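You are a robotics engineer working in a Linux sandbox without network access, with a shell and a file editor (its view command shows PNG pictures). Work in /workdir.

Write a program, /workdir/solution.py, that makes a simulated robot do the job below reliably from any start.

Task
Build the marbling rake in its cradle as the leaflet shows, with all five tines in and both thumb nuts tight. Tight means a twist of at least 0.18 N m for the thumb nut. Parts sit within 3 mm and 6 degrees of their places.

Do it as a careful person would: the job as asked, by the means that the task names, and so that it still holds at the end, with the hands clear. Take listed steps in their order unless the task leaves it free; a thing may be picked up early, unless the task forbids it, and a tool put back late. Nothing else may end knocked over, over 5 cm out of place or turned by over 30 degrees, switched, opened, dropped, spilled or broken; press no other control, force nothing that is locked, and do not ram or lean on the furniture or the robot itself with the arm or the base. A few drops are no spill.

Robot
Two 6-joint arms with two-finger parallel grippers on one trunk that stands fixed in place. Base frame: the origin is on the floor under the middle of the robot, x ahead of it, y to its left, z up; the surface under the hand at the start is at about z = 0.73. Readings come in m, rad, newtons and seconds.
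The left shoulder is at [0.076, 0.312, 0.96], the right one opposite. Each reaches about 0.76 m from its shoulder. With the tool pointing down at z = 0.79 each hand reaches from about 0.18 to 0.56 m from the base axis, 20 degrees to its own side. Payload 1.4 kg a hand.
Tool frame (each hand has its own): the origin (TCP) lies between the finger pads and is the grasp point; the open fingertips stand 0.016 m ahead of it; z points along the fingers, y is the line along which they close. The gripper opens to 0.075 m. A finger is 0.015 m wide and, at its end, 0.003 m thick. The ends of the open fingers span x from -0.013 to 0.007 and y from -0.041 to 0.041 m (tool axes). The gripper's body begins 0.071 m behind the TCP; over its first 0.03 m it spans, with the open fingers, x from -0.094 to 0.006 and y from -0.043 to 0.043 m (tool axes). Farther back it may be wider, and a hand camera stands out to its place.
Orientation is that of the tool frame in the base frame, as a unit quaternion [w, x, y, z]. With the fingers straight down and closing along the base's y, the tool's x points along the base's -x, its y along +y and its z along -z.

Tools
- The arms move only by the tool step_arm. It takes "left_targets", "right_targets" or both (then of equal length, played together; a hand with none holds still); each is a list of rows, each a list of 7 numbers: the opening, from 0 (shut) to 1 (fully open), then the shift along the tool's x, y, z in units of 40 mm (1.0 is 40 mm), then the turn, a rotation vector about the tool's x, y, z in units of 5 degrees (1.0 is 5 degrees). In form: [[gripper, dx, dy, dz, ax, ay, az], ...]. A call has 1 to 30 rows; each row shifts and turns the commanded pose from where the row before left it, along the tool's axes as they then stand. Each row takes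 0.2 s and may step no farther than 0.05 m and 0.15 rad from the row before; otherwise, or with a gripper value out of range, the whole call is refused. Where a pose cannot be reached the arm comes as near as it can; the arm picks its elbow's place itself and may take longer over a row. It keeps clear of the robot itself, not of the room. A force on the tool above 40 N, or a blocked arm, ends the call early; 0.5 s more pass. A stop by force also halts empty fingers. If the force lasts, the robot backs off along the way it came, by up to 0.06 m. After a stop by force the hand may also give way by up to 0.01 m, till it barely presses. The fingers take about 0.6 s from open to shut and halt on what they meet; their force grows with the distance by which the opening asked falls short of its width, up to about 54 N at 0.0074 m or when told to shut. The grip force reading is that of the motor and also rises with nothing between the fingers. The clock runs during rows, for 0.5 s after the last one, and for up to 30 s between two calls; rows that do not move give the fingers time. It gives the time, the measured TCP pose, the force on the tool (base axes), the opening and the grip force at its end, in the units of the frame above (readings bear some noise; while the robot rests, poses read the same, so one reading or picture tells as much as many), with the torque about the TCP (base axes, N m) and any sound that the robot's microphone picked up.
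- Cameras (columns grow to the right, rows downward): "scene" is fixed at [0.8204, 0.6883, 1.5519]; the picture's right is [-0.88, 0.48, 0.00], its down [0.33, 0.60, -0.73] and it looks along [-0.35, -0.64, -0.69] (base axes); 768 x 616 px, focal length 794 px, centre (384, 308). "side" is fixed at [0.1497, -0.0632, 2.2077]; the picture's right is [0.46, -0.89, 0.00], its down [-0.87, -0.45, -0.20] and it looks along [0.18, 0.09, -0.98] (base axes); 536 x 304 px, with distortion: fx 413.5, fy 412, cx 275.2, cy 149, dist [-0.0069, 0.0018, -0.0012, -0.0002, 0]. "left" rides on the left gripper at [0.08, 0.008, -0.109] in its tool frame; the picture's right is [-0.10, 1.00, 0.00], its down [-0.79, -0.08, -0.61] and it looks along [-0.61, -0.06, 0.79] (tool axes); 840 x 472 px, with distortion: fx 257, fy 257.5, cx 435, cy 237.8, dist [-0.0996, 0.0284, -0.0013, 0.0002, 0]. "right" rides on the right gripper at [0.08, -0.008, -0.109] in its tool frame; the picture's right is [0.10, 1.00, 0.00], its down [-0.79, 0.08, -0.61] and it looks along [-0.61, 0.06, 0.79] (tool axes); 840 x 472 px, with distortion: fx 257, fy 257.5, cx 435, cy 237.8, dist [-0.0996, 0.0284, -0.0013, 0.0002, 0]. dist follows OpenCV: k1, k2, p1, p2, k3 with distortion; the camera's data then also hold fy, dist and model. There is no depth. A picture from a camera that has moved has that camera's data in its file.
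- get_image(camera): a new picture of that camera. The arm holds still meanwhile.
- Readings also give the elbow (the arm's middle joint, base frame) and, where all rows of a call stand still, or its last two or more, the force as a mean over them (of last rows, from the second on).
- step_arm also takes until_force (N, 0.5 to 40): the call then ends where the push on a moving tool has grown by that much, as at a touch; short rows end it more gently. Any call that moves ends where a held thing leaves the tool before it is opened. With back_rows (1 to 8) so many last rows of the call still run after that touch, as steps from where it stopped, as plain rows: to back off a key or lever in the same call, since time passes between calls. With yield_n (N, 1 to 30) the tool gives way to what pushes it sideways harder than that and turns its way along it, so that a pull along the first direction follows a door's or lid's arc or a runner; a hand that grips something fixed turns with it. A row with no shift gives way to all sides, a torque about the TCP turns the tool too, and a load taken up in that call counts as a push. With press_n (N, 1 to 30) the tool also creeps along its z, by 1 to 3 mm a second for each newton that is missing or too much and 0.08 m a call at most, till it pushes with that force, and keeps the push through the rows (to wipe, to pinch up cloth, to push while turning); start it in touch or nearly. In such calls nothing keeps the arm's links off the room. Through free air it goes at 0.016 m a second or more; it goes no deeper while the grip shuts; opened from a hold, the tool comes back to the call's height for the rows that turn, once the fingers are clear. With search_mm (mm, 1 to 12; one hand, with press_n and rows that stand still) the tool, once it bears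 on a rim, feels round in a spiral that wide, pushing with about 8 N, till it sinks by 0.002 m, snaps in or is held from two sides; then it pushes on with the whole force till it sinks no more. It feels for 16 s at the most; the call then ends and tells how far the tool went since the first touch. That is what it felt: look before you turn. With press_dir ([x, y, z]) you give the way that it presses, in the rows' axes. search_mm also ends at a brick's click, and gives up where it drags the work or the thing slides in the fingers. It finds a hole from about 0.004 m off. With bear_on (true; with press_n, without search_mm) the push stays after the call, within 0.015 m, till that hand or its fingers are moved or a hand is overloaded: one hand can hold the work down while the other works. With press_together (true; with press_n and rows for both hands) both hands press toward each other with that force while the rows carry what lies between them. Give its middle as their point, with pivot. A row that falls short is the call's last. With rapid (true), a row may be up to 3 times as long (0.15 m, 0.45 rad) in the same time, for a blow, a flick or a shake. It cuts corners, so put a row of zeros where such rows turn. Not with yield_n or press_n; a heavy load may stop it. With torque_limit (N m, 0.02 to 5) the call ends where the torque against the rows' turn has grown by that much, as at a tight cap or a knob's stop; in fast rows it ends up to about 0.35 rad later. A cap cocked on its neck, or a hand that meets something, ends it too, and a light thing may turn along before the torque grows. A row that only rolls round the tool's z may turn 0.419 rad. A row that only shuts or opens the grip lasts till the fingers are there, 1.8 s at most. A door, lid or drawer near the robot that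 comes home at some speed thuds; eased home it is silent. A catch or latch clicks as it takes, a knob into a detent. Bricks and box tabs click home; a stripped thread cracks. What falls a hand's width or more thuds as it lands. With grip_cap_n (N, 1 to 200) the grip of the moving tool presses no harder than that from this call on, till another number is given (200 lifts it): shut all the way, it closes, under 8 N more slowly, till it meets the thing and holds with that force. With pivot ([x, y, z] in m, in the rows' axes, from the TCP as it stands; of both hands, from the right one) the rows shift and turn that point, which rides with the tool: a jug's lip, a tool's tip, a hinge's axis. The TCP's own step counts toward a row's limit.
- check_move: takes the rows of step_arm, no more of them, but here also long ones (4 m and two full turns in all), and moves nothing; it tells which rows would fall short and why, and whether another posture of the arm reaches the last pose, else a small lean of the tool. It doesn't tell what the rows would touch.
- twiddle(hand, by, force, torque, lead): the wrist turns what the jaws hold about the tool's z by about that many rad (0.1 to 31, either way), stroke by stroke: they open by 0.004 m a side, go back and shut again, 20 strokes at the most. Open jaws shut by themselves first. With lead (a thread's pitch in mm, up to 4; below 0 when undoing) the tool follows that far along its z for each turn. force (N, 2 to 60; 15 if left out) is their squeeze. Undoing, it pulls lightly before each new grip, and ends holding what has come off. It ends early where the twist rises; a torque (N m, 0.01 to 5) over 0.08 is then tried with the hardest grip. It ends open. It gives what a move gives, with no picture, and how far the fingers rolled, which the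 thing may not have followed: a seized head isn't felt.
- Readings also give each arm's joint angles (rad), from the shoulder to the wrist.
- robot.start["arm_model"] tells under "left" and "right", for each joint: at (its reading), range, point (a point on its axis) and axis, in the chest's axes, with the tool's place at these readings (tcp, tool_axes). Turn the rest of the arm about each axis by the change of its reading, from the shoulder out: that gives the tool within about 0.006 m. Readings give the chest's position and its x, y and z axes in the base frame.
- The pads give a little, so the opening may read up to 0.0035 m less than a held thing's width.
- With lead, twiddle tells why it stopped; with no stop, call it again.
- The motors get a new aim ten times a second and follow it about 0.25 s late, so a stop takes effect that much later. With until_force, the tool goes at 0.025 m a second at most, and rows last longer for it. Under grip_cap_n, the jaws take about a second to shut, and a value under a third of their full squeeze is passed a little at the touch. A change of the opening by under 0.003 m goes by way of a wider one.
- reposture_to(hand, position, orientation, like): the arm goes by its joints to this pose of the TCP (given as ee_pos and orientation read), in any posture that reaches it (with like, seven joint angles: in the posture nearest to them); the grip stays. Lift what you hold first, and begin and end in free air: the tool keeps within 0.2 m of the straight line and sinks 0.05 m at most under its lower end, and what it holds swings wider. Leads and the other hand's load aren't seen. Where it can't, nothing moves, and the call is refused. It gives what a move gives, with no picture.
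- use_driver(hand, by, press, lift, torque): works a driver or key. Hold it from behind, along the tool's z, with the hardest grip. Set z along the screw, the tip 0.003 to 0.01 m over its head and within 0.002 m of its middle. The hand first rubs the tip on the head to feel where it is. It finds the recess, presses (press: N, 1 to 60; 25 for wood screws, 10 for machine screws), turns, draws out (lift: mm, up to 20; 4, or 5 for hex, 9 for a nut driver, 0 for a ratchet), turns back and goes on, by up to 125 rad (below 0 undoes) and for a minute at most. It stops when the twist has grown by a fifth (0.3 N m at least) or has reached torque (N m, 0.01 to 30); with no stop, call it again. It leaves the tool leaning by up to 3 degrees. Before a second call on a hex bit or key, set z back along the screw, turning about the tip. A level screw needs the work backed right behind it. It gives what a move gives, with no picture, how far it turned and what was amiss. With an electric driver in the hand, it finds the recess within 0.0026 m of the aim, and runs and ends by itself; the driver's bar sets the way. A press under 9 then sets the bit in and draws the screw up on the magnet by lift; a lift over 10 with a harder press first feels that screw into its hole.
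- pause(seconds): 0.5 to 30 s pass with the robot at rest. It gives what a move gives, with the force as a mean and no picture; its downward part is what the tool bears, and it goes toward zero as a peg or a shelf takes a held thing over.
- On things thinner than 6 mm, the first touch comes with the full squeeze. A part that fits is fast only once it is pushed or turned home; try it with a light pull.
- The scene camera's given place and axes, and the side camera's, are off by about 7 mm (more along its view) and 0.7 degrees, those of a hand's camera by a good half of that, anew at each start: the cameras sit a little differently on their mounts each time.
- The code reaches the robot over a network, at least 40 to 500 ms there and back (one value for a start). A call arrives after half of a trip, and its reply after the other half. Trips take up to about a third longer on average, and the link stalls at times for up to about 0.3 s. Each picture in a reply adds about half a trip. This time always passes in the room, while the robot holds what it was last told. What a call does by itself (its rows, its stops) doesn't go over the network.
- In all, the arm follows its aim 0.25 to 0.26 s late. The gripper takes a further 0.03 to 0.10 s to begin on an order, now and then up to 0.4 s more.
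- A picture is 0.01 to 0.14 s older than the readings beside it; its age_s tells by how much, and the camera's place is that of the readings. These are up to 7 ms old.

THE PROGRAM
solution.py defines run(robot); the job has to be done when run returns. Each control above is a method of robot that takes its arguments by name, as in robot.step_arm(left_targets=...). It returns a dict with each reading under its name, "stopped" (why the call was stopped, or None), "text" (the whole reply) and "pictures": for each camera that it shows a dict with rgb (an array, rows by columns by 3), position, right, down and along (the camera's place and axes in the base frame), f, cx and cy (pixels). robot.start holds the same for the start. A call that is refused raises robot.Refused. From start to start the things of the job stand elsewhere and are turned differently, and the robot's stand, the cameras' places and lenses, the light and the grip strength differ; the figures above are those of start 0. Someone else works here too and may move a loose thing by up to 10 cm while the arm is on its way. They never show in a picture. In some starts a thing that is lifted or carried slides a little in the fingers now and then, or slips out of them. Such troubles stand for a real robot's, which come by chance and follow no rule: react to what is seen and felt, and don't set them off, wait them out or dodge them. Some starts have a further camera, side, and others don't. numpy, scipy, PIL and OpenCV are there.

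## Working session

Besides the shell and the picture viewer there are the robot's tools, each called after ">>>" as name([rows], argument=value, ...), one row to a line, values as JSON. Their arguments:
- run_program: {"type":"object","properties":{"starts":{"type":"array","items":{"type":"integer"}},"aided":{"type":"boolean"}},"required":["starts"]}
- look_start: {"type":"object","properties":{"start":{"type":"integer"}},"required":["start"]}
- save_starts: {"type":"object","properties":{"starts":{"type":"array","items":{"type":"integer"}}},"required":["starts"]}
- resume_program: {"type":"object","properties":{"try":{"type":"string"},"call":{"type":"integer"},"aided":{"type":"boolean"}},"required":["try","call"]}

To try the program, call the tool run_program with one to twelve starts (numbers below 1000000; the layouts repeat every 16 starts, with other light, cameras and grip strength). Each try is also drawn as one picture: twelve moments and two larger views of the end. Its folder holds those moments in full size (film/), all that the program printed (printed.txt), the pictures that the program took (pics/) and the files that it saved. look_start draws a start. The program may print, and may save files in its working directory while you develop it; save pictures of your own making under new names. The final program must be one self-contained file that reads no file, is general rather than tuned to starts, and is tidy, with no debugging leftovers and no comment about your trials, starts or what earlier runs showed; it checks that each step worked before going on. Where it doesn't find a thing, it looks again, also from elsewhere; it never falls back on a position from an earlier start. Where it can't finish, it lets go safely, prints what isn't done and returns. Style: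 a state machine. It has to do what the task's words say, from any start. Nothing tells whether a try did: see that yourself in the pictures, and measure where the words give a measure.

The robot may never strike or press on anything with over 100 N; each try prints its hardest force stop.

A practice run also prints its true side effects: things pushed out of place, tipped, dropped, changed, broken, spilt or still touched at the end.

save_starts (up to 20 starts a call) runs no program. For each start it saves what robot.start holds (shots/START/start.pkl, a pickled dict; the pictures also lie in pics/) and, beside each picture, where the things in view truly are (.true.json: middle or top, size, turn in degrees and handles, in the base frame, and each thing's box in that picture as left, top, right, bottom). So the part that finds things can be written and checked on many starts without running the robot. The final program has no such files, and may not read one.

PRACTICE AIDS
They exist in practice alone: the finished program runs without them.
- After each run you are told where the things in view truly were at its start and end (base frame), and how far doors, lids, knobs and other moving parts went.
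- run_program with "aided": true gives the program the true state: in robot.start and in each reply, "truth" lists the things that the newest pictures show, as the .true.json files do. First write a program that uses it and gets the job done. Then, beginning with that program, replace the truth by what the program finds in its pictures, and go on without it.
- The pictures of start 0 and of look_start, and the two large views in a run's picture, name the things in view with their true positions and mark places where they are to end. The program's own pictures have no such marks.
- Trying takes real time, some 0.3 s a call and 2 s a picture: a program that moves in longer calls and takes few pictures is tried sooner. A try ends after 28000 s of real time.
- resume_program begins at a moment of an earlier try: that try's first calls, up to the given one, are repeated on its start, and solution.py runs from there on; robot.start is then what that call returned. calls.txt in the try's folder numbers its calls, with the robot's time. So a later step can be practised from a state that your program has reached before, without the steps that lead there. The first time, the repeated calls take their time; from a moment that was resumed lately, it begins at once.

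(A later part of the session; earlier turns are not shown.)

```bash
cd /workdir && cat src/e_grips.py src/g_job.py
```

```text
# ---------------------------------------------------------------- choosing grips

PAD = FINGERTIP - (3.5 * MM, 0, 3 * MM)
PAD_END = FINGERTIP - (5.5 * MM, 0, 1.5 * MM)
PAD_EDGE = FINGERTIP - (2 * MM, 0, 3 * MM)
SPARE_OPENING = 0.012
REGRASP_WORTH = 0.5


def grip_pose(centre, yaw, lean, side=0.0, pad=PAD):
    """The tool's pose that has a spot of the pads on either side of the centre; side tips the closing line."""
    axes = turn(UP * yaw) @ turn([side, 0, 0]) @ tool_axes(0, lean)
    return pose_of(centre - axes @ pad, axes)


def holds(centre, yaw, width, leans, worth=1.0, skews=(0,), sides=(0,), pads=(PAD,)):
    """Rows of (grip, width, whether it serves to fit the part, worth); only square grips of full worth do."""
    for lean, skew, side, pad in itertools.product(range(leans[0], leans[1] + 1, 5), skews, sides, pads):
        share = (1.0 if pad is PAD else 0.7) * (1 - 0.15 * abs(abs(wrapped(lean * DEG, np.pi)) - 30 * DEG))
        share *= np.exp(-(abs(skew) + 1.5 * abs(side)) / 40)
        yield (grip_pose(np.array(centre), (yaw + skew) * DEG, lean * DEG, side * DEG, pad), width,
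               worth >= 1 and not skew and not side, worth * share)


class Grips:
    """The ways to hold a kind of part, the turns that leave it alike, and how it can be tipped to lie on a table."""

    def __init__(self, turns, tips, rise, *rows):
        self.turns = np.array([spun(UP * angle) for angle in np.arange(turns) * 2 * np.pi / turns])
        self.tips, self.rise = np.multiply(tips, DEG), rise
        self.poses, self.widths, self.fitting, self.worth = (np.array(column) for column in zip(*itertools.chain(*rows)))


GRIPS = {
    "round": Grips(24, [(0, -84, 0)], 0.064, holds((0, 0, 0.007), 0, 0.014, (-70, 70), pads=(PAD, PAD_END))),
    "flat": Grips(2, [(0, -84, 0), (84, 0, 0)], 0.064,
                  holds((0, 0, 0.007), 0, 0.016, (-70, 70), pads=(PAD, PAD_END)),
                  holds((0, 0, 0.007), 90, 0.012, (-70, 70), pads=(PAD, PAD_END))),
    "handle": Grips(2, [(0, 0, 0)], 0.035, holds((0, 0, 0.027), 0, 0.064, (-90, 90), 1.4),
                    holds((0, 0, 0.033), 0, 0.064, (-90, 90)),
                    holds((0, 0, 0.029), 90, 0.014, (-60, 60), 1.1),
                    holds((0, 0, 0.028), 0, 0.064, (25, 60), 0.9, (-10, 0, 10), (-10, 0, 10)),
                    holds((0, 0, 0.035), 0, 0.064, (25, 60), 0.4, (-10, 0, 10), (-10, 0, 10)),
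                    *(holds((0, y, 0.038), 90, 0.014, (30, 65), 0.9, (-25, -12, 0, 12, 25), (-10, 0, 10)) for y in (-0.02, 0.02)),
                    *(holds((0, y, 0.007), 90, 0.028, (15, 50), 0.6, (-12, 0, 12)) for y in (-0.08, -0.05, 0.05, 0.08))),
    "nut": Grips(24, [(0, 0, 0), (0, 90, 0), (0, 180, 0)], 0.035, holds((0, 0, 0.011), 0, 0.029, (-180, 175), pads=(PAD, PAD_END)),
                 holds((0, 0, 0.012), 0, 0.029, (0, 50), 1.0, (0,), (-19, -14, -8, 8, 14, 19), (PAD, PAD_EDGE))),
}
FINGER_CORNERS = np.vstack([np.vstack(FINGERS[s].pieces[::3]) + (0, s * 0.02, 0) for s in (1, -1)])
BODY_CORNERS = np.vstack([PALM.pieces[0], CAMERA_HOUSING.pieces[1]])


def finger_worth(gap):
    return np.clip(gap / (2.5 * MM) - 0.1, 0, 1)


def body_worth(gap):
    return np.clip(gap / (12 * MM) - 0.25, 0, 1)


def table_worth(tools):
    """For an array of poses: how well the hand keeps clear of the table."""
    fingers, body = ((tools[..., 2, :3] @ corners.T).min(-1) + tools[..., 2, 3] - TABLE_Z
                     for corners in (FINGER_CORNERS, BODY_CORNERS))
    return np.minimum(finger_worth(fingers + 1.5 * MM), body_worth(body))


def reach_worth(arm, tools, *moves):
    """For an array of poses: how well the arm takes them, and those that the moves make of them."""
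    ease = np.min([arm.ease(move @ tools) for move in (np.eye(4), *moves)], axis=0)
    return np.sqrt(ease.clip(0)) * (table_worth(tools) > 0)


def room_worth(tool, opening, obstacles):
    """How well the hand keeps clear of the obstacles: 1 with room to spare, 0 when it may touch."""
    bodies = hand_bodies(tool, min(opening, FULL_OPENING)) + [(CAMERA_HOUSING, tool)]
    worth = body_worth(clearance(bodies[2:], obstacles, 15 * MM))
    fingers = [(shape, shifted(pose, 1.5 * MM * UP)) for shape, pose in bodies[:2]]
    return worth and min(worth, finger_worth(clearance(fingers, obstacles, 2.75 * MM)))


def way_in(tool, opening, obstacles):
    """The direction from which the open hand best comes to a pose, and how well it keeps clear on the way."""
    best, there = (0.0, UP), room_worth(tool, opening, obstacles)
    for way in ways_off(tool):
        if best[0] < there:
            worth = min(there, *(room_worth(shifted(tool, far * way), opening, obstacles) for far in (0.012, 0.024, 0.036)))
            best = max(best, (worth, way), key=lambda choice: choice[0])
    return best


def lying(shape, axes, spot):
    """The pose in which a shape with these axes lies on the table, with its middle over a spot."""
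    lowest = (np.vstack(shape.pieces) @ axes[2]).min()
    return pose_of((*(spot - axes[:2] @ (shape.low + shape.high) / 2), TABLE_Z - lowest), axes)


class Route:
    """Rates the ways to bring a part to its seat, if need be by laying it down and taking it anew."""

    def __init__(self, place, part, seat):
        self.place, self.part, self.grips = place, part, GRIPS[part.kind]
        self.obstacles, self.seats = place.obstacles(part), seat @ self.grips.turns
        self.moves = [pose_of(UP * self.grips.rise)]
        self.seat_moves = self.moves + [spun(-UP * angle * DEG, seat[:3, 3]) for angle in (30, 60) if part.kind == "nut"]
        rests = (lying(part.shape, turn(UP * yaw * DEG) @ turn(tip), spot)
                 for spot in place.spots for tip in self.grips.tips for yaw in range(0, 360, 30))
        self.rests = np.array([rest for rest in rests if clearance([(part.shape, rest)], [(JIG, np.eye(4))] + place.things(part), 0.04) >= 0.04])
        tools = np.stack([self.rests, self.rests @ spun(UP * np.pi)])[:, :, None] @ self.grips.poses
        self.at_rests = np.array([reach_worth(arm, tools, *self.moves) for arm in place.arms]) * table_worth(tools)
        self.onward = np.array([[fitting and self.to_seat(arm, pose, width)[0]
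                                 for pose, width, fitting in zip(self.grips.poses, self.grips.widths, self.grips.fitting)]
                                for arm in place.arms], float)
        for _ in range(3):
            self.rest_worths = REGRASP_WORTH * (self.at_rests * (self.onward * self.grips.worth)[:, None, None]).max((0, 1, 3))
            self.onward = np.maximum(self.onward, (self.at_rests * self.rest_worths[:, None]).max((1, 2)))

    def to_seat(self, arm, grip, width):
        """The worth of a grip for fitting the part, and the part's pose in the seat."""
        tools = self.seats @ grip
        sideways = abs(np.array([heading_of(tool) for tool in tools]))
        worth, index = best_of(reach_worth(arm, tools, *self.seat_moves) * (1 - 0.04 * sideways),
                               lambda k: min(room_worth(move @ tools[k], width + 0.006, self.obstacles)
                                             for move in (np.eye(4), *self.seat_moves[1:])))
        return worth, index and self.seats[index]

    def to_rest(self, arm, grip, width):
        """The worth of laying the part down from a grip, and its pose on the table."""
        poses = np.stack([self.rests, self.rests @ spun(UP * np.pi)])
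        worth, index = best_of(reach_worth(arm, poses @ grip, *self.moves) * self.rest_worths,
                               lambda *k: room_worth(poses[k] @ grip, width + SPARE_OPENING, self.obstacles))
        return worth, index and poses[index]

    def take(self, obstacles):
        """The worth of the best way to take the part from where it lies, the arm, the grip's number and the tool's pose."""
        arms, grips = self.place.arms, self.grips
        obstacles = obstacles + [(self.part.shape, self.part.pose)]
        tools = (self.part.pose @ grips.turns)[:, None] @ grips.poses
        bounds = np.array([reach_worth(arm, tools, *self.moves) for arm in arms]) * (self.onward * grips.worth)[:, None]
        bounds *= 1 - 0.04 * abs(np.arctan2(-tools[..., 0, 1], tools[..., 1, 1]))
        for failed in self.part.failed_grips:
            bounds *= np.where(np.linalg.norm(tools[..., :3, :3] - failed[:3, :3], axis=(-2, -1)) < 0.5, 0.5, 1)
        worth, index = best_of(bounds, lambda _, *k: way_in(tools[k], grips.widths[k[1]] + SPARE_OPENING, obstacles)[0])
        return (worth, arms[index[0]], index[2], tools[index[1:]]) if index else (0.0, None, None, None)


# ---------------------------------------------------------------- the state machine

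class State(enum.Enum):
    FIND_JIG = enum.auto()
    CALIBRATE = enum.auto()
    SEEK = enum.auto()
    CHOOSE = enum.auto()
    TAKE = enum.auto()
    CARRY = enum.auto()
    LAY_DOWN = enum.auto()
    FIT = enum.auto()
    SCREW = enum.auto()
    SLACKEN = enum.auto()
    INSPECT = enum.auto()
    RECOVER = enum.auto()
    FINISH = enum.auto()


class Job:
    """Each state is a method that does one step, checks it and names the next state."""

    ORDER = ("round", "flat", "handle", "nut")
    MOST_SETBACKS, MOST_STEPS = 20, 250
    WAITING_GAP, NUT_LEAD = 0.4 * MM, 0.12 * MM

    def __init__(self, robot):
        self.robot, self.place = robot, None
        self.views, self.setbacks, self.retries = [], 0, 0
        self.part = self.arm = self.route = self.grip = self.target = None
        self.to_table = False

    def run(self, state=State.FIND_JIG):
        for _ in range(self.MOST_STEPS):
            note('STATE', state=state.name, part=self.part and self.part.name)
            try:
                state = getattr(self, state.name.lower())()
            except (Setback, self.robot.Refused) as setback:
                print(f"Setback: {setback}")
                self.setbacks += 1
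                state = State.FINISH if self.setbacks >= self.MOST_SETBACKS else State.RECOVER
            if state is State.FINISH:
                break
        self.finish()

    def parts_of(self, kind):
        return [part for part in self.place.parts if part.kind == kind]

    def find_jig(self):
        """Finds the jig with the cameras in the room or, failing that, with those on the hands."""
        pictures = self.robot.start["pictures"]
        for names, slack in ((("scene", "side"), 0.015), (("scene", "side"), 0.03), (("left", "right"), 0.06)):
            views = {name: View(pictures[name] if slack < 0.02 else self.robot.get_image(camera=name)["pictures"][name])
                     for name in names if name in pictures}
            jigs = {name: jig for name, view in views.items() if (jig := find_jig(view, slack)) is not None}
            if jigs:
                x, y, yaw = np.mean([np.r_[carry(jig, (0, 0, 0.77))[:2], yaw_of(jig)] for jig in jigs.values()], axis=0)
                cameras = {name: inverse(jig) @ views[name].pose for name, jig in jigs.items() if name in ("scene", "side")}
                self.place = Workplace(self.robot, flat_pose(x, y, 0, yaw), cameras)
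                return State.CALIBRATE
        raise Setback("the cradle is nowhere to be seen")

    def calibrate(self):
        self.views = self.views or self.place.fixed_views()
        for arm in self.place.arms:
            if not arm.calibrated:
                self.views += self.place.calibrate(arm)
        return State.SEEK

    def seek(self):
        """Finds every part whose place is not known."""
        missing = [part for part in self.place.parts if part.pose is None]
        if missing and not self.views:
            for arm in self.place.arms:
                self.place.park(arm)
            self.views = self.place.fixed_views()
        views, self.views = self.views, []
        for part in missing:
            self.place.find(part, views)
        return State.CHOOSE

    def open_steps(self):
        """(part, seat) for the parts of the leaflet's first step that is not done; a step that is built over counts as done."""
        taken = {kind: [seat_of(self.place, part) for part in self.parts_of(kind)] for kind in self.ORDER}
        for number, kind in enumerate(self.ORDER):
            covered = any(seat is not None for later in self.ORDER[max(number + 1, 2):] for seat in taken[later])
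            if None in taken[kind] and not covered:
                parts = [part for part, seat in zip(self.parts_of(kind), taken[kind]) if seat is None]
                seats = [seat for number, seat in enumerate(seats_for(kind)) if number not in taken[kind]]
                return list(zip(sorted(parts, key=lambda part: -part.pose[1, 3]), seats))
        return []

    def nut_to_move(self):
        """The route and grip for a nut that is better moved now than once the rake is built up, or None."""
        place = self.place
        built = [(SHAPES[kind], seat) for kind in self.ORDER[:3] for seat in seats_for(kind)]
        for nut in self.parts_of("nut"):
            if not nut.stays_reachable and seat_of(place, nut) is None:
                route = Route(place, nut, seats_for("nut")[int(nut.pose[1, 3] < 0)])
                later = route.take(place.obstacles(*place.parts) + built)[0]
                nut.stays_reachable = later > 0.3
                if not nut.stays_reachable and (grip := route.take(place.obstacles(nut)))[0] > 1.3 * later:
                    note('move early', later=later, now=grip[0])
                    return route, grip
        return None

    def choose(self):
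        """Picks the next part and the grip for it, in the leaflet's order."""
        steps = self.open_steps()
        if not steps:
            return State.SCREW
        choice = steps[0][0].kind != "nut" and self.nut_to_move()
        self.to_table = bool(choice)
        for part, seat in steps:
            if not choice or not self.to_table and choice[1][0] < 0.5:
                route = Route(self.place, part, seat)
                grip = route.take(self.place.obstacles(part))
                if not choice or grip[0] > choice[1][0]:
                    choice = route, grip
        self.route, (worth, self.arm, *self.grip) = choice
        self.part = self.route.part
        if not worth:
            raise self.part.lost("lies where no hand can take it")
        note('plan', part=self.part.name, worth=round(worth, 2), arm=self.arm.side, g=self.grip[0], heading=round(heading_of(self.grip[1]) / DEG), lean=round(np.arccos(-self.grip[1][2, 2]) / DEG), side=round(np.arcsin(self.grip[1][2, 1]) / DEG), fitting=self.route.grips.fitting[self.grip[0]])
        return State.TAKE

    def take(self):
        number, tool = self.grip
        self.retries = 0
        self.to_table |= not self.route.grips.fitting[number]
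        self.part.failed_grips.append(tool)
        take(self.place, self.arm, self.part, tool, self.route.grips.widths[number])
        return State.CARRY

    def carry(self):
        """Decides from how the part lies in the hand whether it can go to its seat or has to be taken anew."""
        grip, width = inverse(self.part.in_hand), self.part.width
        worth, self.target = (0.0, None) if self.to_table else self.route.to_seat(self.arm, grip, width)
        rest_worth, rest = self.route.to_rest(self.arm, grip, width)
        note('carry', seat=round(worth, 2), rest=round(rest_worth, 2))
        if worth > 0.6 * rest_worth:
            return State.FIT
        if not rest_worth:
            raise Setback(f"the {self.part.name} can be neither fitted nor laid down as it is held")
        self.target = rest
        return State.LAY_DOWN

    def lay_down(self):
        lay_down(self.place, self.arm, self.target)
        return State.CHOOSE

    def fit(self):
        place, arm, part = self.place, self.arm, self.part
        bring_to_seat(place, arm, self.target)
        if part.kind == "nut":
            arm.follow(arc(arm, arm.tool, (place.rake @ self.target)[:3, 3], -60 * DEG, 4 * MM), free=False)
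        place.let_go(arm, 6.5 * MM if part.kind in SEAT_YS else 0.011)
        part.pose = place.rake @ self.target
        view = place.look(arm)
        place.confirm(part, view, spread((0.4 * MM, 0.4 * MM, 1.5 * MM), (0.015, 0.015, 0.004) if part.kind == "handle" else 0.004))
        note('fitted', off=twist_between(place.rake @ self.target, part.pose), support=part.support, count=part.count)
        if seat_of(place, part) is None:
            raise part.lost("has not gone home")
        return State.CHOOSE

    def screw(self):
        """Lets the nuts down by turns: one that ran far ahead would lever the bar up and jam the other."""
        self.part, other = sorted(self.parts_of("nut"), key=lambda nut: (nut.tight or nut.jammed, -gap_under(nut)))
        if self.part.tight or self.part.jammed:
            return State.INSPECT if self.part.tight and other.tight else State.SLACKEN
        if other.tight or other.jammed:
            gap = -np.inf
        elif gap_under(other) > 2 * self.WAITING_GAP:
            gap = self.WAITING_GAP
        else:
            gap = min(gap_under(other), self.WAITING_GAP) - self.NUT_LEAD
        Spanner(self.place, self.part).turn_to(gap)
        return State.SCREW

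    def slacken(self):
        """Backs both nuts off the bar, so that the one that jammed can go first."""
        for nut in sorted(self.parts_of("nut"), key=lambda nut: nut.jammed):
            nut.floor -= self.NUT_LEAD * nut.jammed
            nut.tight = nut.jammed = False
            Spanner(self.place, nut).turn_to(max(gap_under(nut), 0) + 0.9 * MM)
        raise Setback("a thumb nut jammed without getting tight")

    def inspect(self):
        """Looks at the finished rake from two places, and checks every part in it."""
        place, views = self.place, []
        points = box((-0.018,), np.linspace(-0.09, 0.09, 7), (RAKE_Z + 0.007, BAR_Z + 0.02))
        for _ in range(2):
            view = place.look_at(points, views)
            if view and view.placed:
                views.append(view)
        for part in place.lying_parts()[::-1]:
            supports = [place.measure(part, view, spread(0.7 * MM, 0.005)) for view in views]
            if max((support for support in supports if support is not None), default=1) < 0.4:
                part.forget()
            elif part.kind == "nut" and gap_under(part) > 2 * MM:
                part.tight, part.jammed = False, True
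        return State.SEEK if any(nut.jammed for nut in self.parts_of("nut")) else State.FINISH

    def recover(self):
        """Frees the hands; a part that is still held is tried again or put aside, and one that is gone is sought."""
        place = self.place
        if place is None:
            return State.FIND_JIG
        for arm in place.arms:
            part = arm.held
            if part:
                arm.set_grip(0)
                if arm.opening < MM:
                    part.forget()
                elif seat_of(place, part) is None:
                    place.withdraw(arm)
                    place.look(arm)
                    self.retries += 1
                    if arm.holds(part.width) and self.retries < 3:
                        return State.CARRY
                    set_aside(place, arm)
                    continue
            if arm.grip == 0 or carry(arm.tool, FINGERTIP)[2] < BAR_Z + HANDLE_HEIGHT:
                place.let_go(arm, 0.008 if arm.grip == 0 else 0, 0.05)
        return State.SEEK if all(arm.calibrated for arm in place.arms) else State.CALIBRATE

    def faults(self):
        """What is not done."""
        if self.place is None:
            return ["nothing is built"]
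        return ([f"a {part.name} is not in its place" for part in self.place.parts if seat_of(self.place, part) is None]
                + ["a thumb nut is not tight" for nut in self.parts_of("nut") if not nut.tight])

    def finish(self):
        """Lets go safely, takes the hands away and tells what is not done."""
        for arm in self.place.arms if self.place else ():
            try:
                if arm.held and seat_of(self.place, arm.held) is None:
                    self.place.withdraw(arm)
                    set_aside(self.place, arm)
                elif arm.grip == 0:
                    self.place.let_go(arm, 0.008)
                self.place.park(arm)
            except (Setback, self.robot.Refused) as setback:
                print(f"The {arm.side} hand is not clear: {setback}")
        print("Not done: " + "; ".join(self.faults()) if self.faults() else "The rake is built and both thumb nuts are tight.")


def run(robot):
    Job(robot).run()
```

```bash
cd /workdir && cat src/d_world.py
```

```text
# ---------------------------------------------------------------- the workplace

class Part:
    """A tine, the handle bar or a nut; its pose is None while it is not known."""

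    def __init__(self, kind, pose=None):
        self.kind, self.shape, self.pose = kind, SHAPES[kind], pose
        self.name = {"handle": "handle bar", "nut": "thumb nut"}.get(kind, kind + " tine")
        self.in_hand = self.width = None
        self.support = 0.0
        self.stays_reachable = self.tight = self.jammed = False
        self.floor = BAR_Z + BAR_THICKNESS
        self.failed_grips = []

    def forget(self):
        self.pose = None
        self.stays_reachable = self.tight = self.jammed = False

    def lost(self, why):
        self.forget()
        return Setback(f"the {self.name} {why}")


def limits(level, height, angle):
    """Tolerances for the parts of a twist."""
    return np.r_[level, level, height, np.broadcast_to(angle, 3)]


def best_of(bounds, factor):
    """The greatest product of a bound and its costly factor, which is 1 at most, and its index."""
    best = (0.0, None)
    for flat in np.argsort(-bounds, axis=None):
        index = np.unravel_index(flat, bounds.shape)
        if bounds[index] <= 1.03 * best[0]:
            break
        best = max(best, (bounds[index] * factor(*index), index), key=lambda choice: choice[0])
    return best


def ways_off(tool):
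    """Directions in which a hand may come and go: straight up, and more and more along its fingers."""
    return [way / np.linalg.norm(way) for way in (UP, UP - tool[:3, 2], 0.2 * UP - tool[:3, 2])]


class Workplace:
    """What is known of the things on the table, and how the arms get about between them."""

    CALIBRATION_POSES = (((-0.19, 0.24, 0.96), 0, 10), ((-0.13, 0.12, 0.91), -30, 20), ((-0.10, 0.28, 0.90), -50, 5),
                         ((-0.10, 0.10, 0.89), 0, 40), ((-0.20, 0.36, 0.88), 0, 0), ((-0.22, 0.20, 0.88), -20, -10),
                         ((-0.16, 0.30, 0.92), -35, 25), ((-0.24, 0.05, 0.90), 20, -5))

    def __init__(self, robot, jig_in_base, fixed_cameras):
        self.robot, self.fixed_cameras, self.base = robot, fixed_cameras, inverse(jig_in_base)
        self.parts = [Part(kind, flat_pose(x, y, POST_Z)) for kind, x, y in POSTS] + [Part("handle"), Part("nut"), Part("nut")]
        self.rake = np.eye(4)
        self.arms = [Arm(robot, side, jig_in_base) for side in ("left", "right")]
        self.spots = carry(self.base, box((0.29, 0.35), (-0.2, -0.1, 0, 0.1, 0.2), (0,)))[:, :2]
        self.random = np.random.RandomState(0)

    def lying_parts(self, *ignored):
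        return [part for part in self.parts if part.pose is not None and part.in_hand is None and part not in ignored]

    def things(self, *ignored):
        return [(part.shape, part.pose) for part in self.lying_parts(*ignored)]

    def obstacles(self, *ignored):
        return [(JIG, np.eye(4)), (TABLE_AND_LEAFLET, np.eye(4)), (TRUNK, self.base)] + self.things(*ignored)

    def other(self, arm):
        return self.arms[arm is self.arms[0]]

    # ---- looking

    def look(self, arm):
        """A hand's picture, placed against the jig; it also tells how the rake head and a held part lie."""
        view = arm.look(self.things(), self.other(arm).bodies() + self.other(arm).links())
        if arm.held:
            self.measure_held(arm, view)
        if view.placed and np.linalg.norm(view.eye - (0, 0, RAKE_Z)) < 0.25:
            hiding = self.things() + ([(arm.held.shape, arm.held.pose)] if arm.held else [])
            fit = Fit(RAKE, np.eye(4), [view], spread((MM, MM, 0.1 * MM), (0.001, 0.001, 0.005)), (0, 0, RAKE_Z), hiding)
            if fit.refine(3).support > 0.6 and fit.count > 60:
                self.rake = fit.pose
        return view

    def fixed_views(self):
        """New pictures of the cameras that stand in the room."""
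        views = []
        for name, pose in self.fixed_cameras.items():
            views.append(View(self.robot.get_image(camera=name)["pictures"][name]))
            views[-1].pose = pose
            views[-1].blockers = [(TRUNK, self.base)] + [body for arm in self.arms for body in arm.bodies() + arm.links()]
        return views

    def fit(self, part, view, prior, centre=None):
        return Fit(part.shape, part.pose, [view], prior, centre, [(JIG, np.eye(4))] + self.things(part))

    def measure(self, part, view, prior=None):
        """Corrects a lying part's pose by a picture; gives the share of its edges that are there, or None if few are in view."""
        if prior is None:
            in_hole = part.kind in SEAT_YS and tilt_of(part.pose) < 0.2
            prior = spread(0.3 * MM, 0.003) if in_hole else spread((2.5 * MM, 2.5 * MM, 0.7 * MM), (0.012, 0.012, 0.03))
        fit = self.fit(part, view, prior + view.doubt_at(part.pose[:3, 3])).solve(0.7, 2, (4, 3, 2, 1.5))
        part.support, part.count = fit.support, fit.count
        if fit.count < 15:
            return None
        if fit.support > 0.5:
            part.pose = fit.pose
        return fit.support

    def confirm(self, part, view, prior=None):
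        """Like measure, but gives the part up for lost if the picture shows that it is not there."""
        support = self.measure(part, view, prior)
        if support is not None and support < 0.4:
            raise part.lost("is not where it was")

    def review(self, part, view):
        """Seeks a pose that a close picture bears out clearly better than the one known; True if there is one."""
        search = Search(part.kind, self.things(part))
        search.add(view)
        fit = search.pictures and search.exactly(part.pose, search.pictures)
        note('review', was=part.support, now=fit and fit.support)
        if not fit or fit.count < 30 or fit.support < part.support + 0.15:
            return False
        part.pose, part.failed_grips = fit.pose, []
        return True

    def measure_held(self, arm, view):
        """Checks how a part lies between the fingers, and seeks it more widely if it seems to have slid."""
        part, tool = arm.held, arm.tool
        part.pose, pinch = tool @ part.in_hand, carry(tool, (0, 0, 0.012))
        fit = self.fit(part, view, spread_in(tool, 0.4 * MM, 0.008), pinch).refine(3)
        slid = self.fit(part, view, spread_in(tool, (3 * MM, 0.6 * MM, 3 * MM), (0.015, 0.1, 0.015)), pinch)
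        if fit.support < 0.7 and slid.solve(0.8, 3, (4, 3, 3, 2, 2, 1.5)).support > max(0.55, fit.support + 0.2):
            fit = slid
        part.pose, part.in_hand, part.support = fit.pose, inverse(tool) @ fit.pose, fit.support
        part.slid, part.count = fit is slid, fit.count

    def look_at(self, points, views):
        """Takes a hand's picture from where it adds the most to what the views show of the points."""
        places = self.random.uniform((-0.32, -0.45, 0.86), (0.14, 0.45, 1.0), (8000, 3))
        spins = Rotation.from_euler("ZYX", self.random.uniform((-2, -0.8, -0.6), (2, 0.5, 0.6), places.shape))
        tools = poses_of(places, spins.as_matrix() @ tool_axes(0, 0))
        eases = np.array([arm.ease(tools) for arm in self.arms])
        tools, owners = tools[eases.max(0) > 0.6], eases.argmax(0)[eases.max(0) > 0.6]
        cameras = tools @ self.arms[0].calibration.mount

        def sighting(eyes, targets):
            sights = targets - eyes[..., None, :]
            distances = np.linalg.norm(sights, axis=-1)
            return sights / distances[..., None], np.minimum(0.2 / distances, 1) * np.minimum(-1.4 * sights[..., 2] / distances, 1)

        def in_frame(targets):
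            x, y, z = np.moveaxis((targets - cameras[:, None, :3, 3]) @ cameras[:, :3, :3], 2, 0)
            return (abs(x) < 1.1 * z) * (y > -0.75 * z) * (y < np.where(abs(x) < 0.15 * z, 0.1, -0.2) * z)

        sights, gains = sighting(cameras[:, :3, 3], points)
        gains *= in_frame(points) * np.minimum(in_frame(BOARD_POINTS[::20]).sum(1) / 12 + 0.1, 1)[:, None]
        obstacles = self.obstacles()
        for view in views:
            sight, worth = sighting(view.eye, points)
            gains *= 1 - view.shows(points, obstacles) * worth * (0.4 + 0.55 * (sights * sight).sum(2).clip(0) ** 6)

        def share_seen(k):
            if clearance(self.arms[owners[k]].bodies_at(tools[k], FULL_OPENING), obstacles, 0.03) < 0.03:
                return 0.0
            hidden = np.any([shape.hides(carry(inverse(pose), points), carry(inverse(pose), cameras[k, :3, 3]), MM)
                             for shape, pose in obstacles], axis=0)
            return gains[k, ~hidden].sum() / gains[k].sum()

        _, index = best_of(gains.sum(1), share_seen)
        if index is None:
            return None
        arm = self.arms[owners[index]]
        self.travel(arm, tools[index])
        if arm.grip < 1:
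            arm.set_grip(FULL_OPENING)
        return self.look(arm)

    def find(self, part, views):
        """Finds a loose part in the views, to which it adds pictures from other places as far as needed."""
        search, spots = Search(part.kind, self.things()), []
        for view in views:
            search.add(view)
        for _ in range(16):
            pose, score = search.roughly()
            points = box(*(np.arange(low, high, 0.04) for low, high in FIELD.T), (BOARD_Z + 0.01,))
            if score > 0.5:
                points, pictures = carry(pose, search.points[::10]) + 3 * MM * UP, search.close_pictures(pose)
                looks = sum(np.linalg.norm(spot - points.mean(0)) < 0.03 for spot in spots)
                near = sum(np.linalg.norm(view.eye - points.mean(0)) < 0.24 for view, _ in pictures)
                if pictures and (near >= 2 or looks):
                    fit = search.exactly(pose, pictures)
                    note('exact', kind=part.kind, score=round(score, 2), at=fit.pose[:3, 3], tilt=round(tilt_of(fit.pose) / DEG), support=round(fit.support, 2), count=fit.count, n=len(pictures), near=near, looks=looks)
                    if fit.support > (0.7 if looks < 2 else 0.58) and len(pictures) + looks > 1:
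                        part.pose = fit.pose
                        return
                if looks >= 2:
                    search.rule_out(pose)
                    continue
                spots.append(points.mean(0))
            view = self.look_at(points, views)
            if view:
                views.append(view)
                search.add(view)
        raise Setback(f"a {part.name} is nowhere to be seen")

    def calibrate(self, arm):
        """Takes pictures from several postures, which place the arm against the jig and its camera on the hand."""
        views = []
        for place, yaw, lean in self.CALIBRATION_POSES:
            with contextlib.suppress(Setback):
                self.travel(arm, pose_of(np.multiply(place, (1, arm.sign, 1)), tool_axes(arm.sign * yaw * DEG, lean * DEG)))
            views.append(self.look(arm))
            arm.calibrated = sum(view.placed for view in views) >= 4 and arm.mount_camera(views)
            if arm.calibrated:
                return views
        raise Setback(f"the {arm.side} hand cannot be placed against the jig")

    # ---- moving

    def travel(self, arm, tool):
        """Brings a hand to the pose, with the other one out of the way."""
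        self.park(self.other(arm))
        arm.parked = False
        self.fly(arm, tool)

    def fly(self, arm, tool, room=0.012):
        """Goes to the pose through free air, raising the arm on the way as far as needed."""
        joints = arm.posture(tool)
        if joints is None:
            raise Setback(f"the {arm.side} arm cannot reach there")
        obstacles = self.obstacles() + self.other(arm).bodies()

        def gap(here):
            return clearance(arm.bodies_at(arm.calibration.tool(here)), obstacles, room)

        ends = [(end, gap(end)) for end in (arm.joints, joints)]
        routes = []
        for lift in (0, 0.07, 0.14, 0.24, 0.36, 0.5):
            corners = [arm.joints, *(arm.raised(end, lift) for end, _ in ends if lift), joints]
            way = np.vstack([np.linspace(a, b, int(abs(b - a).max() / 0.025) + 2) for a, b in zip(corners, corners[1:])])
            routes.append((min(gap(here) - min(room, *(free - MM + 0.1 * abs(here - end).max() for end, free in ends))
                               for here in way), corners))
            if routes[-1][0] >= 0:
                break
        spare, corners = max(routes, key=lambda route: route[0])
        if spare < -room / 2:
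            raise Setback(f"the {arm.side} arm finds no free way")
        arm.swing(corners[1:])

    def withdraw(self, arm, rise=0.035):
        """Draws the hand up out of a tight place, straight up unless there is more room along its fingers."""
        tool, obstacles = arm.tool, self.obstacles()
        ways = ways_off(tool)[:1 if arm.held and arm.held.kind != "nut" else 3]
        rooms = [min(clearance(arm.bodies_at(shifted(tool, far * way)), obstacles, 3 * MM) for far in (0.012, 0.024, 0.036))
                 for way in ways]
        for share, number in itertools.product((1, 0.6), np.argsort(MM * np.arange(len(ways)) - rooms)):
            target = shifted(tool, share * rise * ways[number])
            if arm.joints_for(target) is not None and (arm.held or arm.ease(target) > 0.2):
                arm.glide(target, 0.011)
                return
        arm.swing([arm.raised(arm.joints, rise / 0.4)])

    def let_go(self, arm, spare, rise=0.035):
        """Opens the fingers a little and draws them away from what they held."""
        arm.set_grip(arm.opening + spare)
        if arm.held:
            arm.held.in_hand = arm.held = None
        self.withdraw(arm, rise)

    def align(self, arm, goal, point, tolerance, looks=3, watched=None):
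        """Looks and corrects by turns, till a point of the tool is at its goal; the goal may shift with what is seen."""
        for _ in range(looks):
            view = self.look(arm)
            if watched:
                self.confirm(watched, view)
            if not arm.misses(goal(), point, tolerance):
                return
            arm.settle(goal(), point, tolerance)

    def park(self, arm):
        if not arm.parked:
            self.fly(arm, self.base @ pose_of((0.29, arm.sign * 0.40, 0.99), tool_axes(0, 0.1)))
            arm.parked = True
```

```bash
cd /workdir && cat src/f_work.py; cat exp/dev.py
```

```text
# ---------------------------------------------------------------- taking, laying down and fitting

SEATS = {"round": [(y, RAKE_Z) for y in SEAT_YS["round"]], "flat": [(y, RAKE_Z) for y in SEAT_YS["flat"]],
         "handle": [(0.0, BAR_Z)], "nut": [(y, STUD_Z - 3.2 * MM) for y in STUD_YS]}
# The points of a part that meet the rake first, how far it then still has to go, and how well it must be aimed.
LEADS = {"round": ([(0, 0, -TINE_LENGTH)], TINE_LENGTH, limits(0.8 * MM, 1.8 * MM, 0.025)),
         "flat": ([(0, 0, -TINE_LENGTH)], TINE_LENGTH, limits(0.8 * MM, 1.8 * MM, 0.025)),
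         "handle": ([(0, y, 0) for y in STUD_YS], STUD_Z - BAR_Z, limits(0.6 * MM, 1.5 * MM, (0.01, 0.025, 0.005))),
         "nut": ([(0, 0, 0)], 3.2 * MM, limits(0.6 * MM, 1.5 * MM, 0.025))}


def seats_for(kind):
    return [flat_pose(0, y, z) for y, z in SEATS[kind]]


def seat_of(place, part):
    """The number of the seat in which a part is, or None; a nut that seems to be about on a stud must not be pulled at."""
    if part.pose is None:
        return None
    pose = inverse(place.rake) @ part.pose
    for number, seat in enumerate(seats_for(part.kind)):
        x, y, z = pose[:3, 3] - seat[:3, 3]
        if part.kind == "nut":
            seated = np.hypot(x, y) < 9 * MM and -0.016 < z < 2.5 * MM and tilt_of(pose) < 0.5
        else:
            square = part.kind == "round" or abs(wrapped(yaw_of(pose), np.pi)) < 0.1
            seated = np.hypot(x, y) < 2.5 * MM and abs(z) < 2.5 * MM and tilt_of(pose) < 0.1 and square
        if seated:
            return number
    return None


def take(place, arm, part, tool, width):
    """Closes the fingers on a part, checks the grip and lifts it."""
    grip, opening = inverse(part.pose) @ tool, min(width + SPARE_OPENING, FULL_OPENING)
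    way = way_in(tool, opening, place.obstacles())[1]

    def goal(far=0.0):
        return shifted(part.pose @ grip, far * way)

    arm.set_grip(opening)
    place.travel(arm, goal(0.036))
    view = place.look(arm)
    for other in place.lying_parts():
        if other is part or other.kind not in SEAT_YS and np.linalg.norm(other.pose[:3, 3] - tool[:3, 3]) < 0.16:
            place.confirm(other, view)
    if part.support < 0.7 and place.review(part, view):
        raise Setback(f"the {part.name} lies otherwise than it seemed")
    arm.settle(goal(0.036), FINGERTIP, limits(2.5 * MM, 6 * MM, 0.04))
    arm.glide(goal(0.012), 0.012)
    place.align(arm, lambda: goal(0.012), FINGERTIP, limits(1.6 * MM, 3 * MM, 0.03), 2, part)
    arm.glide(goal(1 * MM), 0.008)
    place.align(arm, goal, FINGERTIP, limits(1.2 * MM, 1.2 * MM, 0.025), 2, part)
    note('at grip', miss=twist_between(goal(), arm.tool, FINGERTIP))
    if seat_of(place, part) is not None:
        raise Setback(f"the {part.name} is in its place already")
    if not arm.grasp(width):
        arm.set_grip(opening)
        raise part.lost("did not come between the fingers")
    place.measure(part, place.look(arm), spread_in(tool, (1.5 * MM, 3 * MM, 1.5 * MM), 0.03))
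    arm.held, part.in_hand, part.width = part, inverse(arm.tool) @ part.pose, arm.opening + 1.4 * MM
    place.withdraw(arm, GRIPS[part.kind].rise)
    measure_grip(place, arm)


def measure_grip(place, arm):
    """Measures how a part has come to lie in the hand: as it was taken, or turned square by the pads."""
    part, view = arm.held, place.look(arm)
    if part.support < 0.75:
        tool, pinch = arm.tool, carry(arm.tool, PAD)
        closing = part.pose[:3, :3].T @ tool[:3, 1]
        face = closing * (1, 1, 0) if part.kind in ("round", "nut") else np.round(closing) * (1, 1, 0)
        square = spun(np.cross(part.pose[:3, :3] @ face / max(np.linalg.norm(face), 0.1), tool[:3, 1]), pinch) @ part.pose
        fits = [Fit(part.shape, start, [view], spread_in(tool, (2 * MM, 2 * MM, 2 * MM), 0.09), pinch, place.obstacles()[:1] + place.things())
                .solve(0.8, 3, (4, 3, 3, 2, 2, 1.5)) for start in (part.pose, square)]
        fit = max(fits, key=lambda fit: fit.support)
        note('grip', was=part.support, now=[round(f.support, 2) for f in fits], change=twist_between(part.pose, fit.pose))
        if fit.support > part.support + 0.1:
            part.pose, part.in_hand, part.support = fit.pose, inverse(tool) @ fit.pose, fit.support


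def lay_down(place, arm, rest):
    """Sets the held part on the table, to be taken anew."""
    part = arm.held

    def goal(height):
        return shifted(rest, height * UP) @ inverse(part.in_hand)

    place.travel(arm, goal(0.03))
    place.look(arm)
    arm.glide(goal(7 * MM), 0.01)
    place.align(arm, lambda: goal(6 * MM), part.in_hand[:3, 3], limits(5 * MM, 3 * MM, 0.03), 2)
    arm.glide(goal(-4 * MM), 0.004, free=False)
    place.look(arm)
    note('laid', at=twist_between(rest, part.pose))
    place.let_go(arm, SPARE_OPENING)
    part.pose = lying(part.shape, rest[:3, :3], carry(part.pose, (part.shape.low + part.shape.high) / 2)[:2])
    part.stays_reachable, part.failed_grips = True, []
    place.confirm(part, place.look(arm))


def set_aside(place, arm):
    """Puts what the hand holds on a free spot of the table, however it lies in the fingers."""
    part, obstacles, choices = arm.held, place.obstacles(), []
    corners = carry(part.in_hand, np.vstack(part.shape.pieces))
    for spot, yaw, lean in itertools.product(place.spots, range(-90, 91, 30), range(-15, 61, 15)):
        axes = tool_axes(yaw * DEG, lean * DEG)
        lowest = (corners @ axes[2]).min()
        height = TABLE_Z - min(lowest, (FINGER_CORNERS @ axes[2]).min() - 3 * MM)
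        tool = pose_of((*spot, height), axes)
        if reach_worth(arm, tool, pose_of(0.05 * UP)) > 0.5:
            room = clearance(arm.bodies_at(shifted(tool, 0.025 * UP)), obstacles)
            choices.append((room - (height + lowest - TABLE_Z) - 0.003 * abs(yaw * DEG), tool))
    if not choices:
        raise Setback(f"there is no place to put the {part.name} down")
    tool = max(choices, key=lambda choice: choice[0])[1]
    place.travel(arm, shifted(tool, 0.05 * UP))
    with contextlib.suppress(Interrupted):
        arm.play(arm.aims_along(arm.line(tool, 0.005)), until_force=15)
    part.forget()
    place.let_go(arm, 2 * SPARE_OPENING)


def bring_to_seat(place, arm, seat):
    """Feels the held part into its seat: aims it, lets it down, and tries again if it has landed beside it."""
    part = arm.held
    leads, entry, tolerance = LEADS[part.kind]
    ahead = turn(UP * heading_of(seat @ inverse(part.in_hand))) @ (1, 0, 0)
    sight = part.in_hand[:3, 3] - arm.calibration.mount[:3, 3]
    sight /= np.linalg.norm(sight)

    def in_hand():
        return shifted(part.in_hand, farther * sight)

    def goal(height):
        return place.rake @ shifted(seat, (entry + height) * UP - short * MM * ahead) @ inverse(in_hand())

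    def heights():
        return (carry(arm.tool @ in_hand(), leads) - carry(place.rake @ seat, leads))[:, 2] - entry

    def let_down(height, step):
        arm.glide(goal(height), step, carry(part.in_hand, np.mean(leads, axis=0)), free=False)
        place.look(arm)
        note('down', to=np.array(height), farther=np.array(farther), off=(carry(arm.tool @ in_hand(), leads) - carry(place.rake @ seat, leads) - entry * UP).ravel())
        return heights()

    shorts = (0.6, 1.4, 0.0, 2.2, 0.6, -1.0, 1.4, 0.0) if part.kind in SEAT_YS else (0, 0, 0.6, 0, 1.2, -0.6, 0.6, 0)
    short, farther = shorts[0], MM * (part.kind == "nut")
    place.travel(arm, goal(0.016))
    place.look(arm)
    for short in shorts:
        if not reach_worth(arm, goal(-entry)) or not room_worth(goal(-entry), part.width + 4 * MM, place.obstacles()):
            raise Setback(f"the {part.name} has slid too far in the fingers")
        point = carry(part.in_hand, np.mean(leads, axis=0))
        arm.glide(goal(4.5 * MM), 0.006, point)
        place.align(arm, lambda: goal(3.3 * MM), point, tolerance, 3 if part.kind in SEAT_YS else 4)
        if let_down(-7 * MM, 0.003).min() < -1.6 * MM:
            if part.kind == "nut":
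                return
            if let_down(-0.015, 0.004).max() < -6 * MM:
                let_down(-entry - 2.5 * MM, 0.007)
                return
        if part.kind == "nut":
            # One picture tells a nut's distance poorly; the height at which it lands on the stud tells it better.
            farther = np.clip(farther + 0.8 * heights()[0] / max(-arm.tool[2, :3] @ sight, 0.35), -MM, 4.5 * MM)
        arm.glide(shifted(arm.tool, (0.009 - heights().min()) * UP), 0.006, free=False)
        place.look(arm)
    raise Setback(f"the {part.name} does not go into its place")


# ---------------------------------------------------------------- turning the nuts

PITCH = 1.25 * MM
NUT_OPENING = 0.038
# Torque readings include the joints' friction of up to about 0.15 N m, so they must be well above the 0.18 N m asked for.
TIGHT_READINGS, HOLDING_READING = (0.6, 0.8), 0.33


def arc(arm, start, axis, angle, drop=0.0, step=0.13):
    """Joint angles that turn the tool from a pose about an upright axis, a little lower by drop."""
    path, near = [], arm.joints
    for share in np.linspace(0, 1, int(abs(angle) / step) + 2)[1:]:
        near = arm.joints_for(displaced(start, np.r_[0, 0, -drop, UP * angle * share], axis), near)
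        if near is None:
            raise Setback(f"the {arm.side} arm cannot follow the nut round")
        path.append(near)
    return path


def gap_under(nut):
    return nut.pose[2, 3] - nut.floor


class Spanner:
    """Turns a nut on its stud with a leaning hand, which swings about the stud stroke by stroke."""

    def __init__(self, place, nut):
        self.place, self.nut, self.stud = place, nut, STUD_YS[int(nut.pose[1, 3] < 0)]
        headings, plans = np.arange(130, -131, -10) * DEG, []
        obstacles = place.obstacles(nut)
        for lean in np.arange(20, 51, 5) * DEG:
            tools = np.array([grip_pose(np.array([0, self.stud, BAR_Z + 0.020]), heading, lean) for heading in headings])
            room = np.array([room_worth(tool, NUT_OPENING, obstacles) > 0.6 for tool in tools])
            for arm in place.arms:
                good = room & (reach_worth(arm, tools, pose_of(0.035 * UP)) > 0.8)
                for first in range(len(headings)):
                    count = np.argmin(np.r_[good[first:first + 14], False])
                    middle = headings[first] - 5 * DEG * (count - 1)
                    plans.append((count - abs(lean - 30 * DEG) * 8 - abs(middle) * 0.5, count, arm, lean, headings[first]))
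        _, count, self.arm, self.lean, self.first = max(plans, key=lambda plan: plan[0])
        self.sweep = (count - 3) * 10 * DEG
        self.across = np.clip(0, self.first - self.sweep, self.first)
        note('spanner', side=self.arm.side, lean=round(self.lean / DEG), heading=round(self.first / DEG), sweep=round(self.sweep / DEG))
        if count < 7:
            raise Setback("no hand has room to turn a thumb nut")

    def pose(self, heading, rise=0.0):
        return grip_pose(carry(self.nut.pose, (0, 0, 0.0115 + rise)), heading, self.lean)

    def swing(self, heading):
        """Swings the open hand round the nut."""
        angle, axis = wrapped(heading - heading_of(self.arm.tool)), self.nut.pose[:3, 3]
        self.arm.follow(arc(self.arm, spun(-angle * UP, axis) @ self.pose(heading), axis, angle))

    def gauge(self):
        """Measures the nut's height against the rake head, in a picture taken across it."""
        place, nut = self.place, self.nut
        view, reckoned = place.look(self.arm), nut.pose[2, 3]
        nut.pose = place.rake @ flat_pose(0, self.stud, reckoned)
        fit = place.fit(nut, view, spread((0.05 * MM, 0.05 * MM, MM), 0.002)).refine(3)
        note('gauge', support=round(fit.support, 2), count=fit.count, reckoned=round(gap_under(nut) * 1000, 2), change=round(fit.twist[2] * 1000, 2), rake=twist_between(np.eye(4), place.rake, (0, self.stud, RAKE_Z)))
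        if fit.support > 0.55:
            nut.pose = shifted(nut.pose, fit.twist[2] * (0.6 if abs(fit.twist[2]) < 0.3 * MM else 1) * UP)
        else:
            place.confirm(nut, view, spread((0.5 * MM, 0.5 * MM, 2 * MM), 0.003))
        if seat_of(place, nut) is None:
            raise nut.lost("is not on its stud")

    def come(self):
        self.arm.set_grip(NUT_OPENING)
        self.place.travel(self.arm, self.pose(self.across, 0.025))
        self.gauge()
        self.arm.settle(self.pose(self.across, 0.025), FINGERTIP, limits(1.8 * MM, 4 * MM, 0.03), 2)
        self.arm.glide(self.pose(self.across), 0.008)
        self.gauge()

    def stroke(self, angle):
        """Grips the nut, turns it by up to the angle (below zero: down) and opens again."""
        arm, nut, axis = self.arm, self.nut, self.nut.pose[:3, 3]
        heading = self.first - max(angle, 0)
        self.swing(heading)
        arm.settle(self.pose(heading), FINGERTIP, limits(1.5 * MM, 1.5 * MM, 0.03), 2)
        if not arm.grasp(2 * NUT_RADIUS):
            note('no grasp', opening=np.array(arm.opening), miss=twist_between(self.pose(heading), arm.tool, FINGERTIP))
            raise Setback("a thumb nut on its stud did not come between the fingers")
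        start, options = arm.tool, {"torque_limit": 0.25} if angle < 0 else {}
        path = arc(arm, start, axis, angle, 2 * MM if angle < 0 else 0.5 * MM, 0.07 if gap_under(nut) < MM else 0.13)
        try:
            arm.play(arm.aims_along(path), **options)
        except Interrupted:
            if "torque" not in (arm.reply["stopped"] or ""):
                raise
            self.tighten()
        nut.pose = shifted(nut.pose, PITCH * twist_between(start, arm.tool)[5] / (2 * np.pi) * UP)
        note('stroke', turned=round(twist_between(start, arm.tool)[5] / DEG), gap=round(gap_under(nut) * 1000, 2), T=arm.reply[arm.side + '_torque'][2], truth=[(t[0][2], t[1], t[2]) for t in truth_of(self.place.robot, 'thumb nut')])
        arm.set_grip(NUT_OPENING)

    def twists(self, step, span):
        """Turns the gripped nut step by step through the span, and gives the twist against each step."""
        arm, start = self.arm, self.arm.tool
        for angle in np.sign(step) * np.arange(abs(step), span, abs(step)):
            arm.play(arm.aims_along(arc(arm, start, self.nut.pose[:3, 3], angle, MM)[-1:] * 2))
            print('%.0f:%.2f' % (twist_between(start, arm.tool)[5] / DEG, arm.reply[arm.side + '_torque'][2]), end=' ')  # note
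            yield -np.sign(step) * arm.reply[arm.side + "_torque"][2]

    def cinch(self, reading):
        """Turns on till the twist has risen to the reading; False if the hand comes to the end of its swing first."""
        span = wrapped(heading_of(self.arm.tool) - self.first + self.sweep + 15 * DEG)
        return any(twist > reading for twist in self.twists(-3 * DEG, span))

    def resists(self):
        """Whether the nut holds against a short turn back, as one that has only jammed does not."""
        strong = (twist for twist in self.twists(1.5 * DEG, 10 * DEG) if twist > HOLDING_READING)
        return len(list(itertools.islice(strong, 2))) == 2

    def tighten(self):
        """Tightens the nut, tries whether it holds, and tightens it again."""
        for reading in TIGHT_READINGS:
            if not self.cinch(reading):
                return
            if self.resists():
                self.nut.tight = self.cinch(TIGHT_READINGS[0])
                return
        self.nut.jammed = self.cinch(TIGHT_READINGS[0])

    def turn_to(self, gap):
        """Turns the nut up or down till this gap is left under it, or till it is tight or jams."""
        nut = self.nut
        self.come()
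        way = np.sign(gap - gap_under(nut))
        for count in range(int(14 * 2 * np.pi / self.sweep)):
            angle = min(self.sweep, way * (gap - gap_under(nut)) / PITCH * 2 * np.pi)
            if angle < 0.15 or nut.tight or nut.jammed:
                break
            self.stroke(way * angle)
            if count % 4 == 3 or count % 2 and 0.6 * MM < gap_under(nut) < 2 * MM:
                self.swing(self.across)
                self.gauge()
        else:
            raise Setback("a thumb nut turns without end")
        self.swing(self.across)
        self.place.withdraw(self.arm, 0.025)

# ---- dev only
import pickle, traceback, sys, time as _time
np.set_printoptions(suppress=True, linewidth=250, precision=2)
LOG = {'views': [], 'states': []}
CALLS = []
CALL_LIMIT, TIME_LIMIT, Job.MOST_SETBACKS = 1100, 2400, 7
def keep(tag, view, arm=None, **more):
    ok, enc = cv2.imencode('.png', view.rgb[..., ::-1])
    d = dict(tag=tag, png=enc.tobytes(), pose=view.pose.copy(), focal=view.focal, centre=view.centre, lens=view.lens, doubt=view.doubt,
             support=getattr(view, 'support', 0), placed=view.placed, call=len(CALLS), **more)
    if arm is not None:
        d.update(side=arm.side, tool=arm.tool, opening=arm.opening, joints=arm.joints.copy(), aim=arm.aim.copy(),
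                 state=arm.calibration.state.copy(), mount=arm.calibration.mount.copy(),
                 held=None if arm.held is None else (arm.held.kind, arm.held.in_hand.copy()))
    LOG['views'].append(d)
    return len(LOG['views']) - 1
def save():
    pickle.dump(LOG, open('log.pkl', 'wb'))
def mm(x): return np.round(np.asarray(x) * 1000, 1)
def note(tag, **kw):
    if tag == 'STATE':
        snapshot(sys._getframe(1).f_locals['self'], kw['state'])
        print('==', kw['state'], kw['part'], 'c%d' % len(CALLS), 't%.0f' % (_time.time() - T0)); return
    print('  ', tag, *[f'{k}={mm(v)}' if isinstance(v, np.ndarray) else f'{k}={v}' for k, v in kw.items()])
def truth_of(robot, name):
    return [(t['centre'], t['yaw'], t['tilt']) for t in getattr(robot, 'truth', []) if t['name'] == name]
def snapshot(job, state):
    W = job.place
    if W is None or state not in ('CHOOSE', 'SCREW', 'INSPECT', 'RECOVER', 'SEEK'): return
    import copy
    skip = ('chain', 'calibration', 'held', 'robot', 'first_view', 'reply')
    LOG['states'].append(copy.deepcopy(dict(state=state, calls=len(CALLS), rake=W.rake, base=W.base, cameras=W.fixed_cameras,
        arms=[dict({k: v for k, v in a.__dict__.items() if k not in skip}, reply={k: v for k, v in a.reply.items() if k not in ('pictures', 'truth', 'text')}) for a in W.arms],
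        chains=[a.chain.__dict__ for a in W.arms], cals=[{k: v for k, v in a.calibration.__dict__.items() if k != 'chain'} for a in W.arms],
        parts=[{k: v for k, v in p.__dict__.items() if k != 'shape'} for p in W.parts])))
_look = Workplace.look
def _look2(self, arm):
    before = arm.tool
    h = None if arm.held is None else arm.held.in_hand.copy()
    v = _look(self, arm)
    k = keep(sys._getframe(1).f_code.co_name, v, arm, parts=[(p.kind, None if p.pose is None else p.pose.copy()) for p in self.parts])
    v.number = k
    extra = '' if arm.held is None else 'held %.2f/%d %s %s' % (arm.held.support, arm.held.count, 'SLID' if arm.held.slid else '', mm(twist_between(h, arm.held.in_hand)))
    print(k, arm.side[0], sys._getframe(1).f_code.co_name, 'c%d' % len(CALLS), '%.2f' % v.support, '' if v.placed else 'UNPLACED', mm(twist_between(before, arm.tool, FINGERTIP)[:3]), extra)
    return v
Workplace.look = _look2
_fixed = Workplace.fixed_views
def _fixed2(self):
    vs = _fixed(self)
    for v in vs: keep('fixed', v, parts=[(p.kind, None if p.pose is None else p.pose.copy()) for p in self.parts])
    return vs
Workplace.fixed_views = _fixed2
_measure = Workplace.measure
def _measure2(self, part, view, prior=None):
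    before = part.pose.copy()
    r = _measure(self, part, view, prior)
    print('     measure', part.kind, '%.2f/%d' % (part.support, part.count), mm(twist_between(before, part.pose)), 'z', mm(part.pose[2, 3]))
    return r
Workplace.measure = _measure2
class Spy:
    def __init__(self, robot):
        self._r = robot; self.start = robot.start; self.Refused = robot.Refused
    def __getattr__(self, name):
        if name == 'truth': raise AttributeError
        f = getattr(self._r, name)
        def g(**kw):
            r = f(**kw)
            CALLS.append(name)
            if r.get('stopped'): print('   STOP', name, r['stopped'])
            if 'out of reach' in r.get('text', ''): print('   SHORT', [l for l in r['text'].split('\n') if 'out of reach' in l])
            if len(CALLS) > CALL_LIMIT or _time.time() - T0 > TIME_LIMIT: raise RuntimeError('dev limit')
            for key in r:
                if 'sound' in key and r[key]: print('   SOUND', r[key])
            if 'truth' in r and r['truth']: self.truth = r['truth']
            return r
        return g
def main(robot):
    Job(robot).run()
def run(robot):
    global T0
    T0 = _time.time()
    out = sys.stdout
    sys.stdout = open('dev.txt', 'w', buffering=1)
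    err = ''
    try:
        main(Spy(robot))
    except Exception:
        err = traceback.format_exc()
        print(err)
    sys.stdout.close(); sys.stdout = out
    save()
    print(''.join(l[:150] for l in open('dev.txt') if l.startswith(('Setback', 'Not done', 'The ')) or 'SOUND' in l)[-500:], err[-300:], 'calls', len(CALLS), 'time %.0f' % (_time.time() - T0))
```

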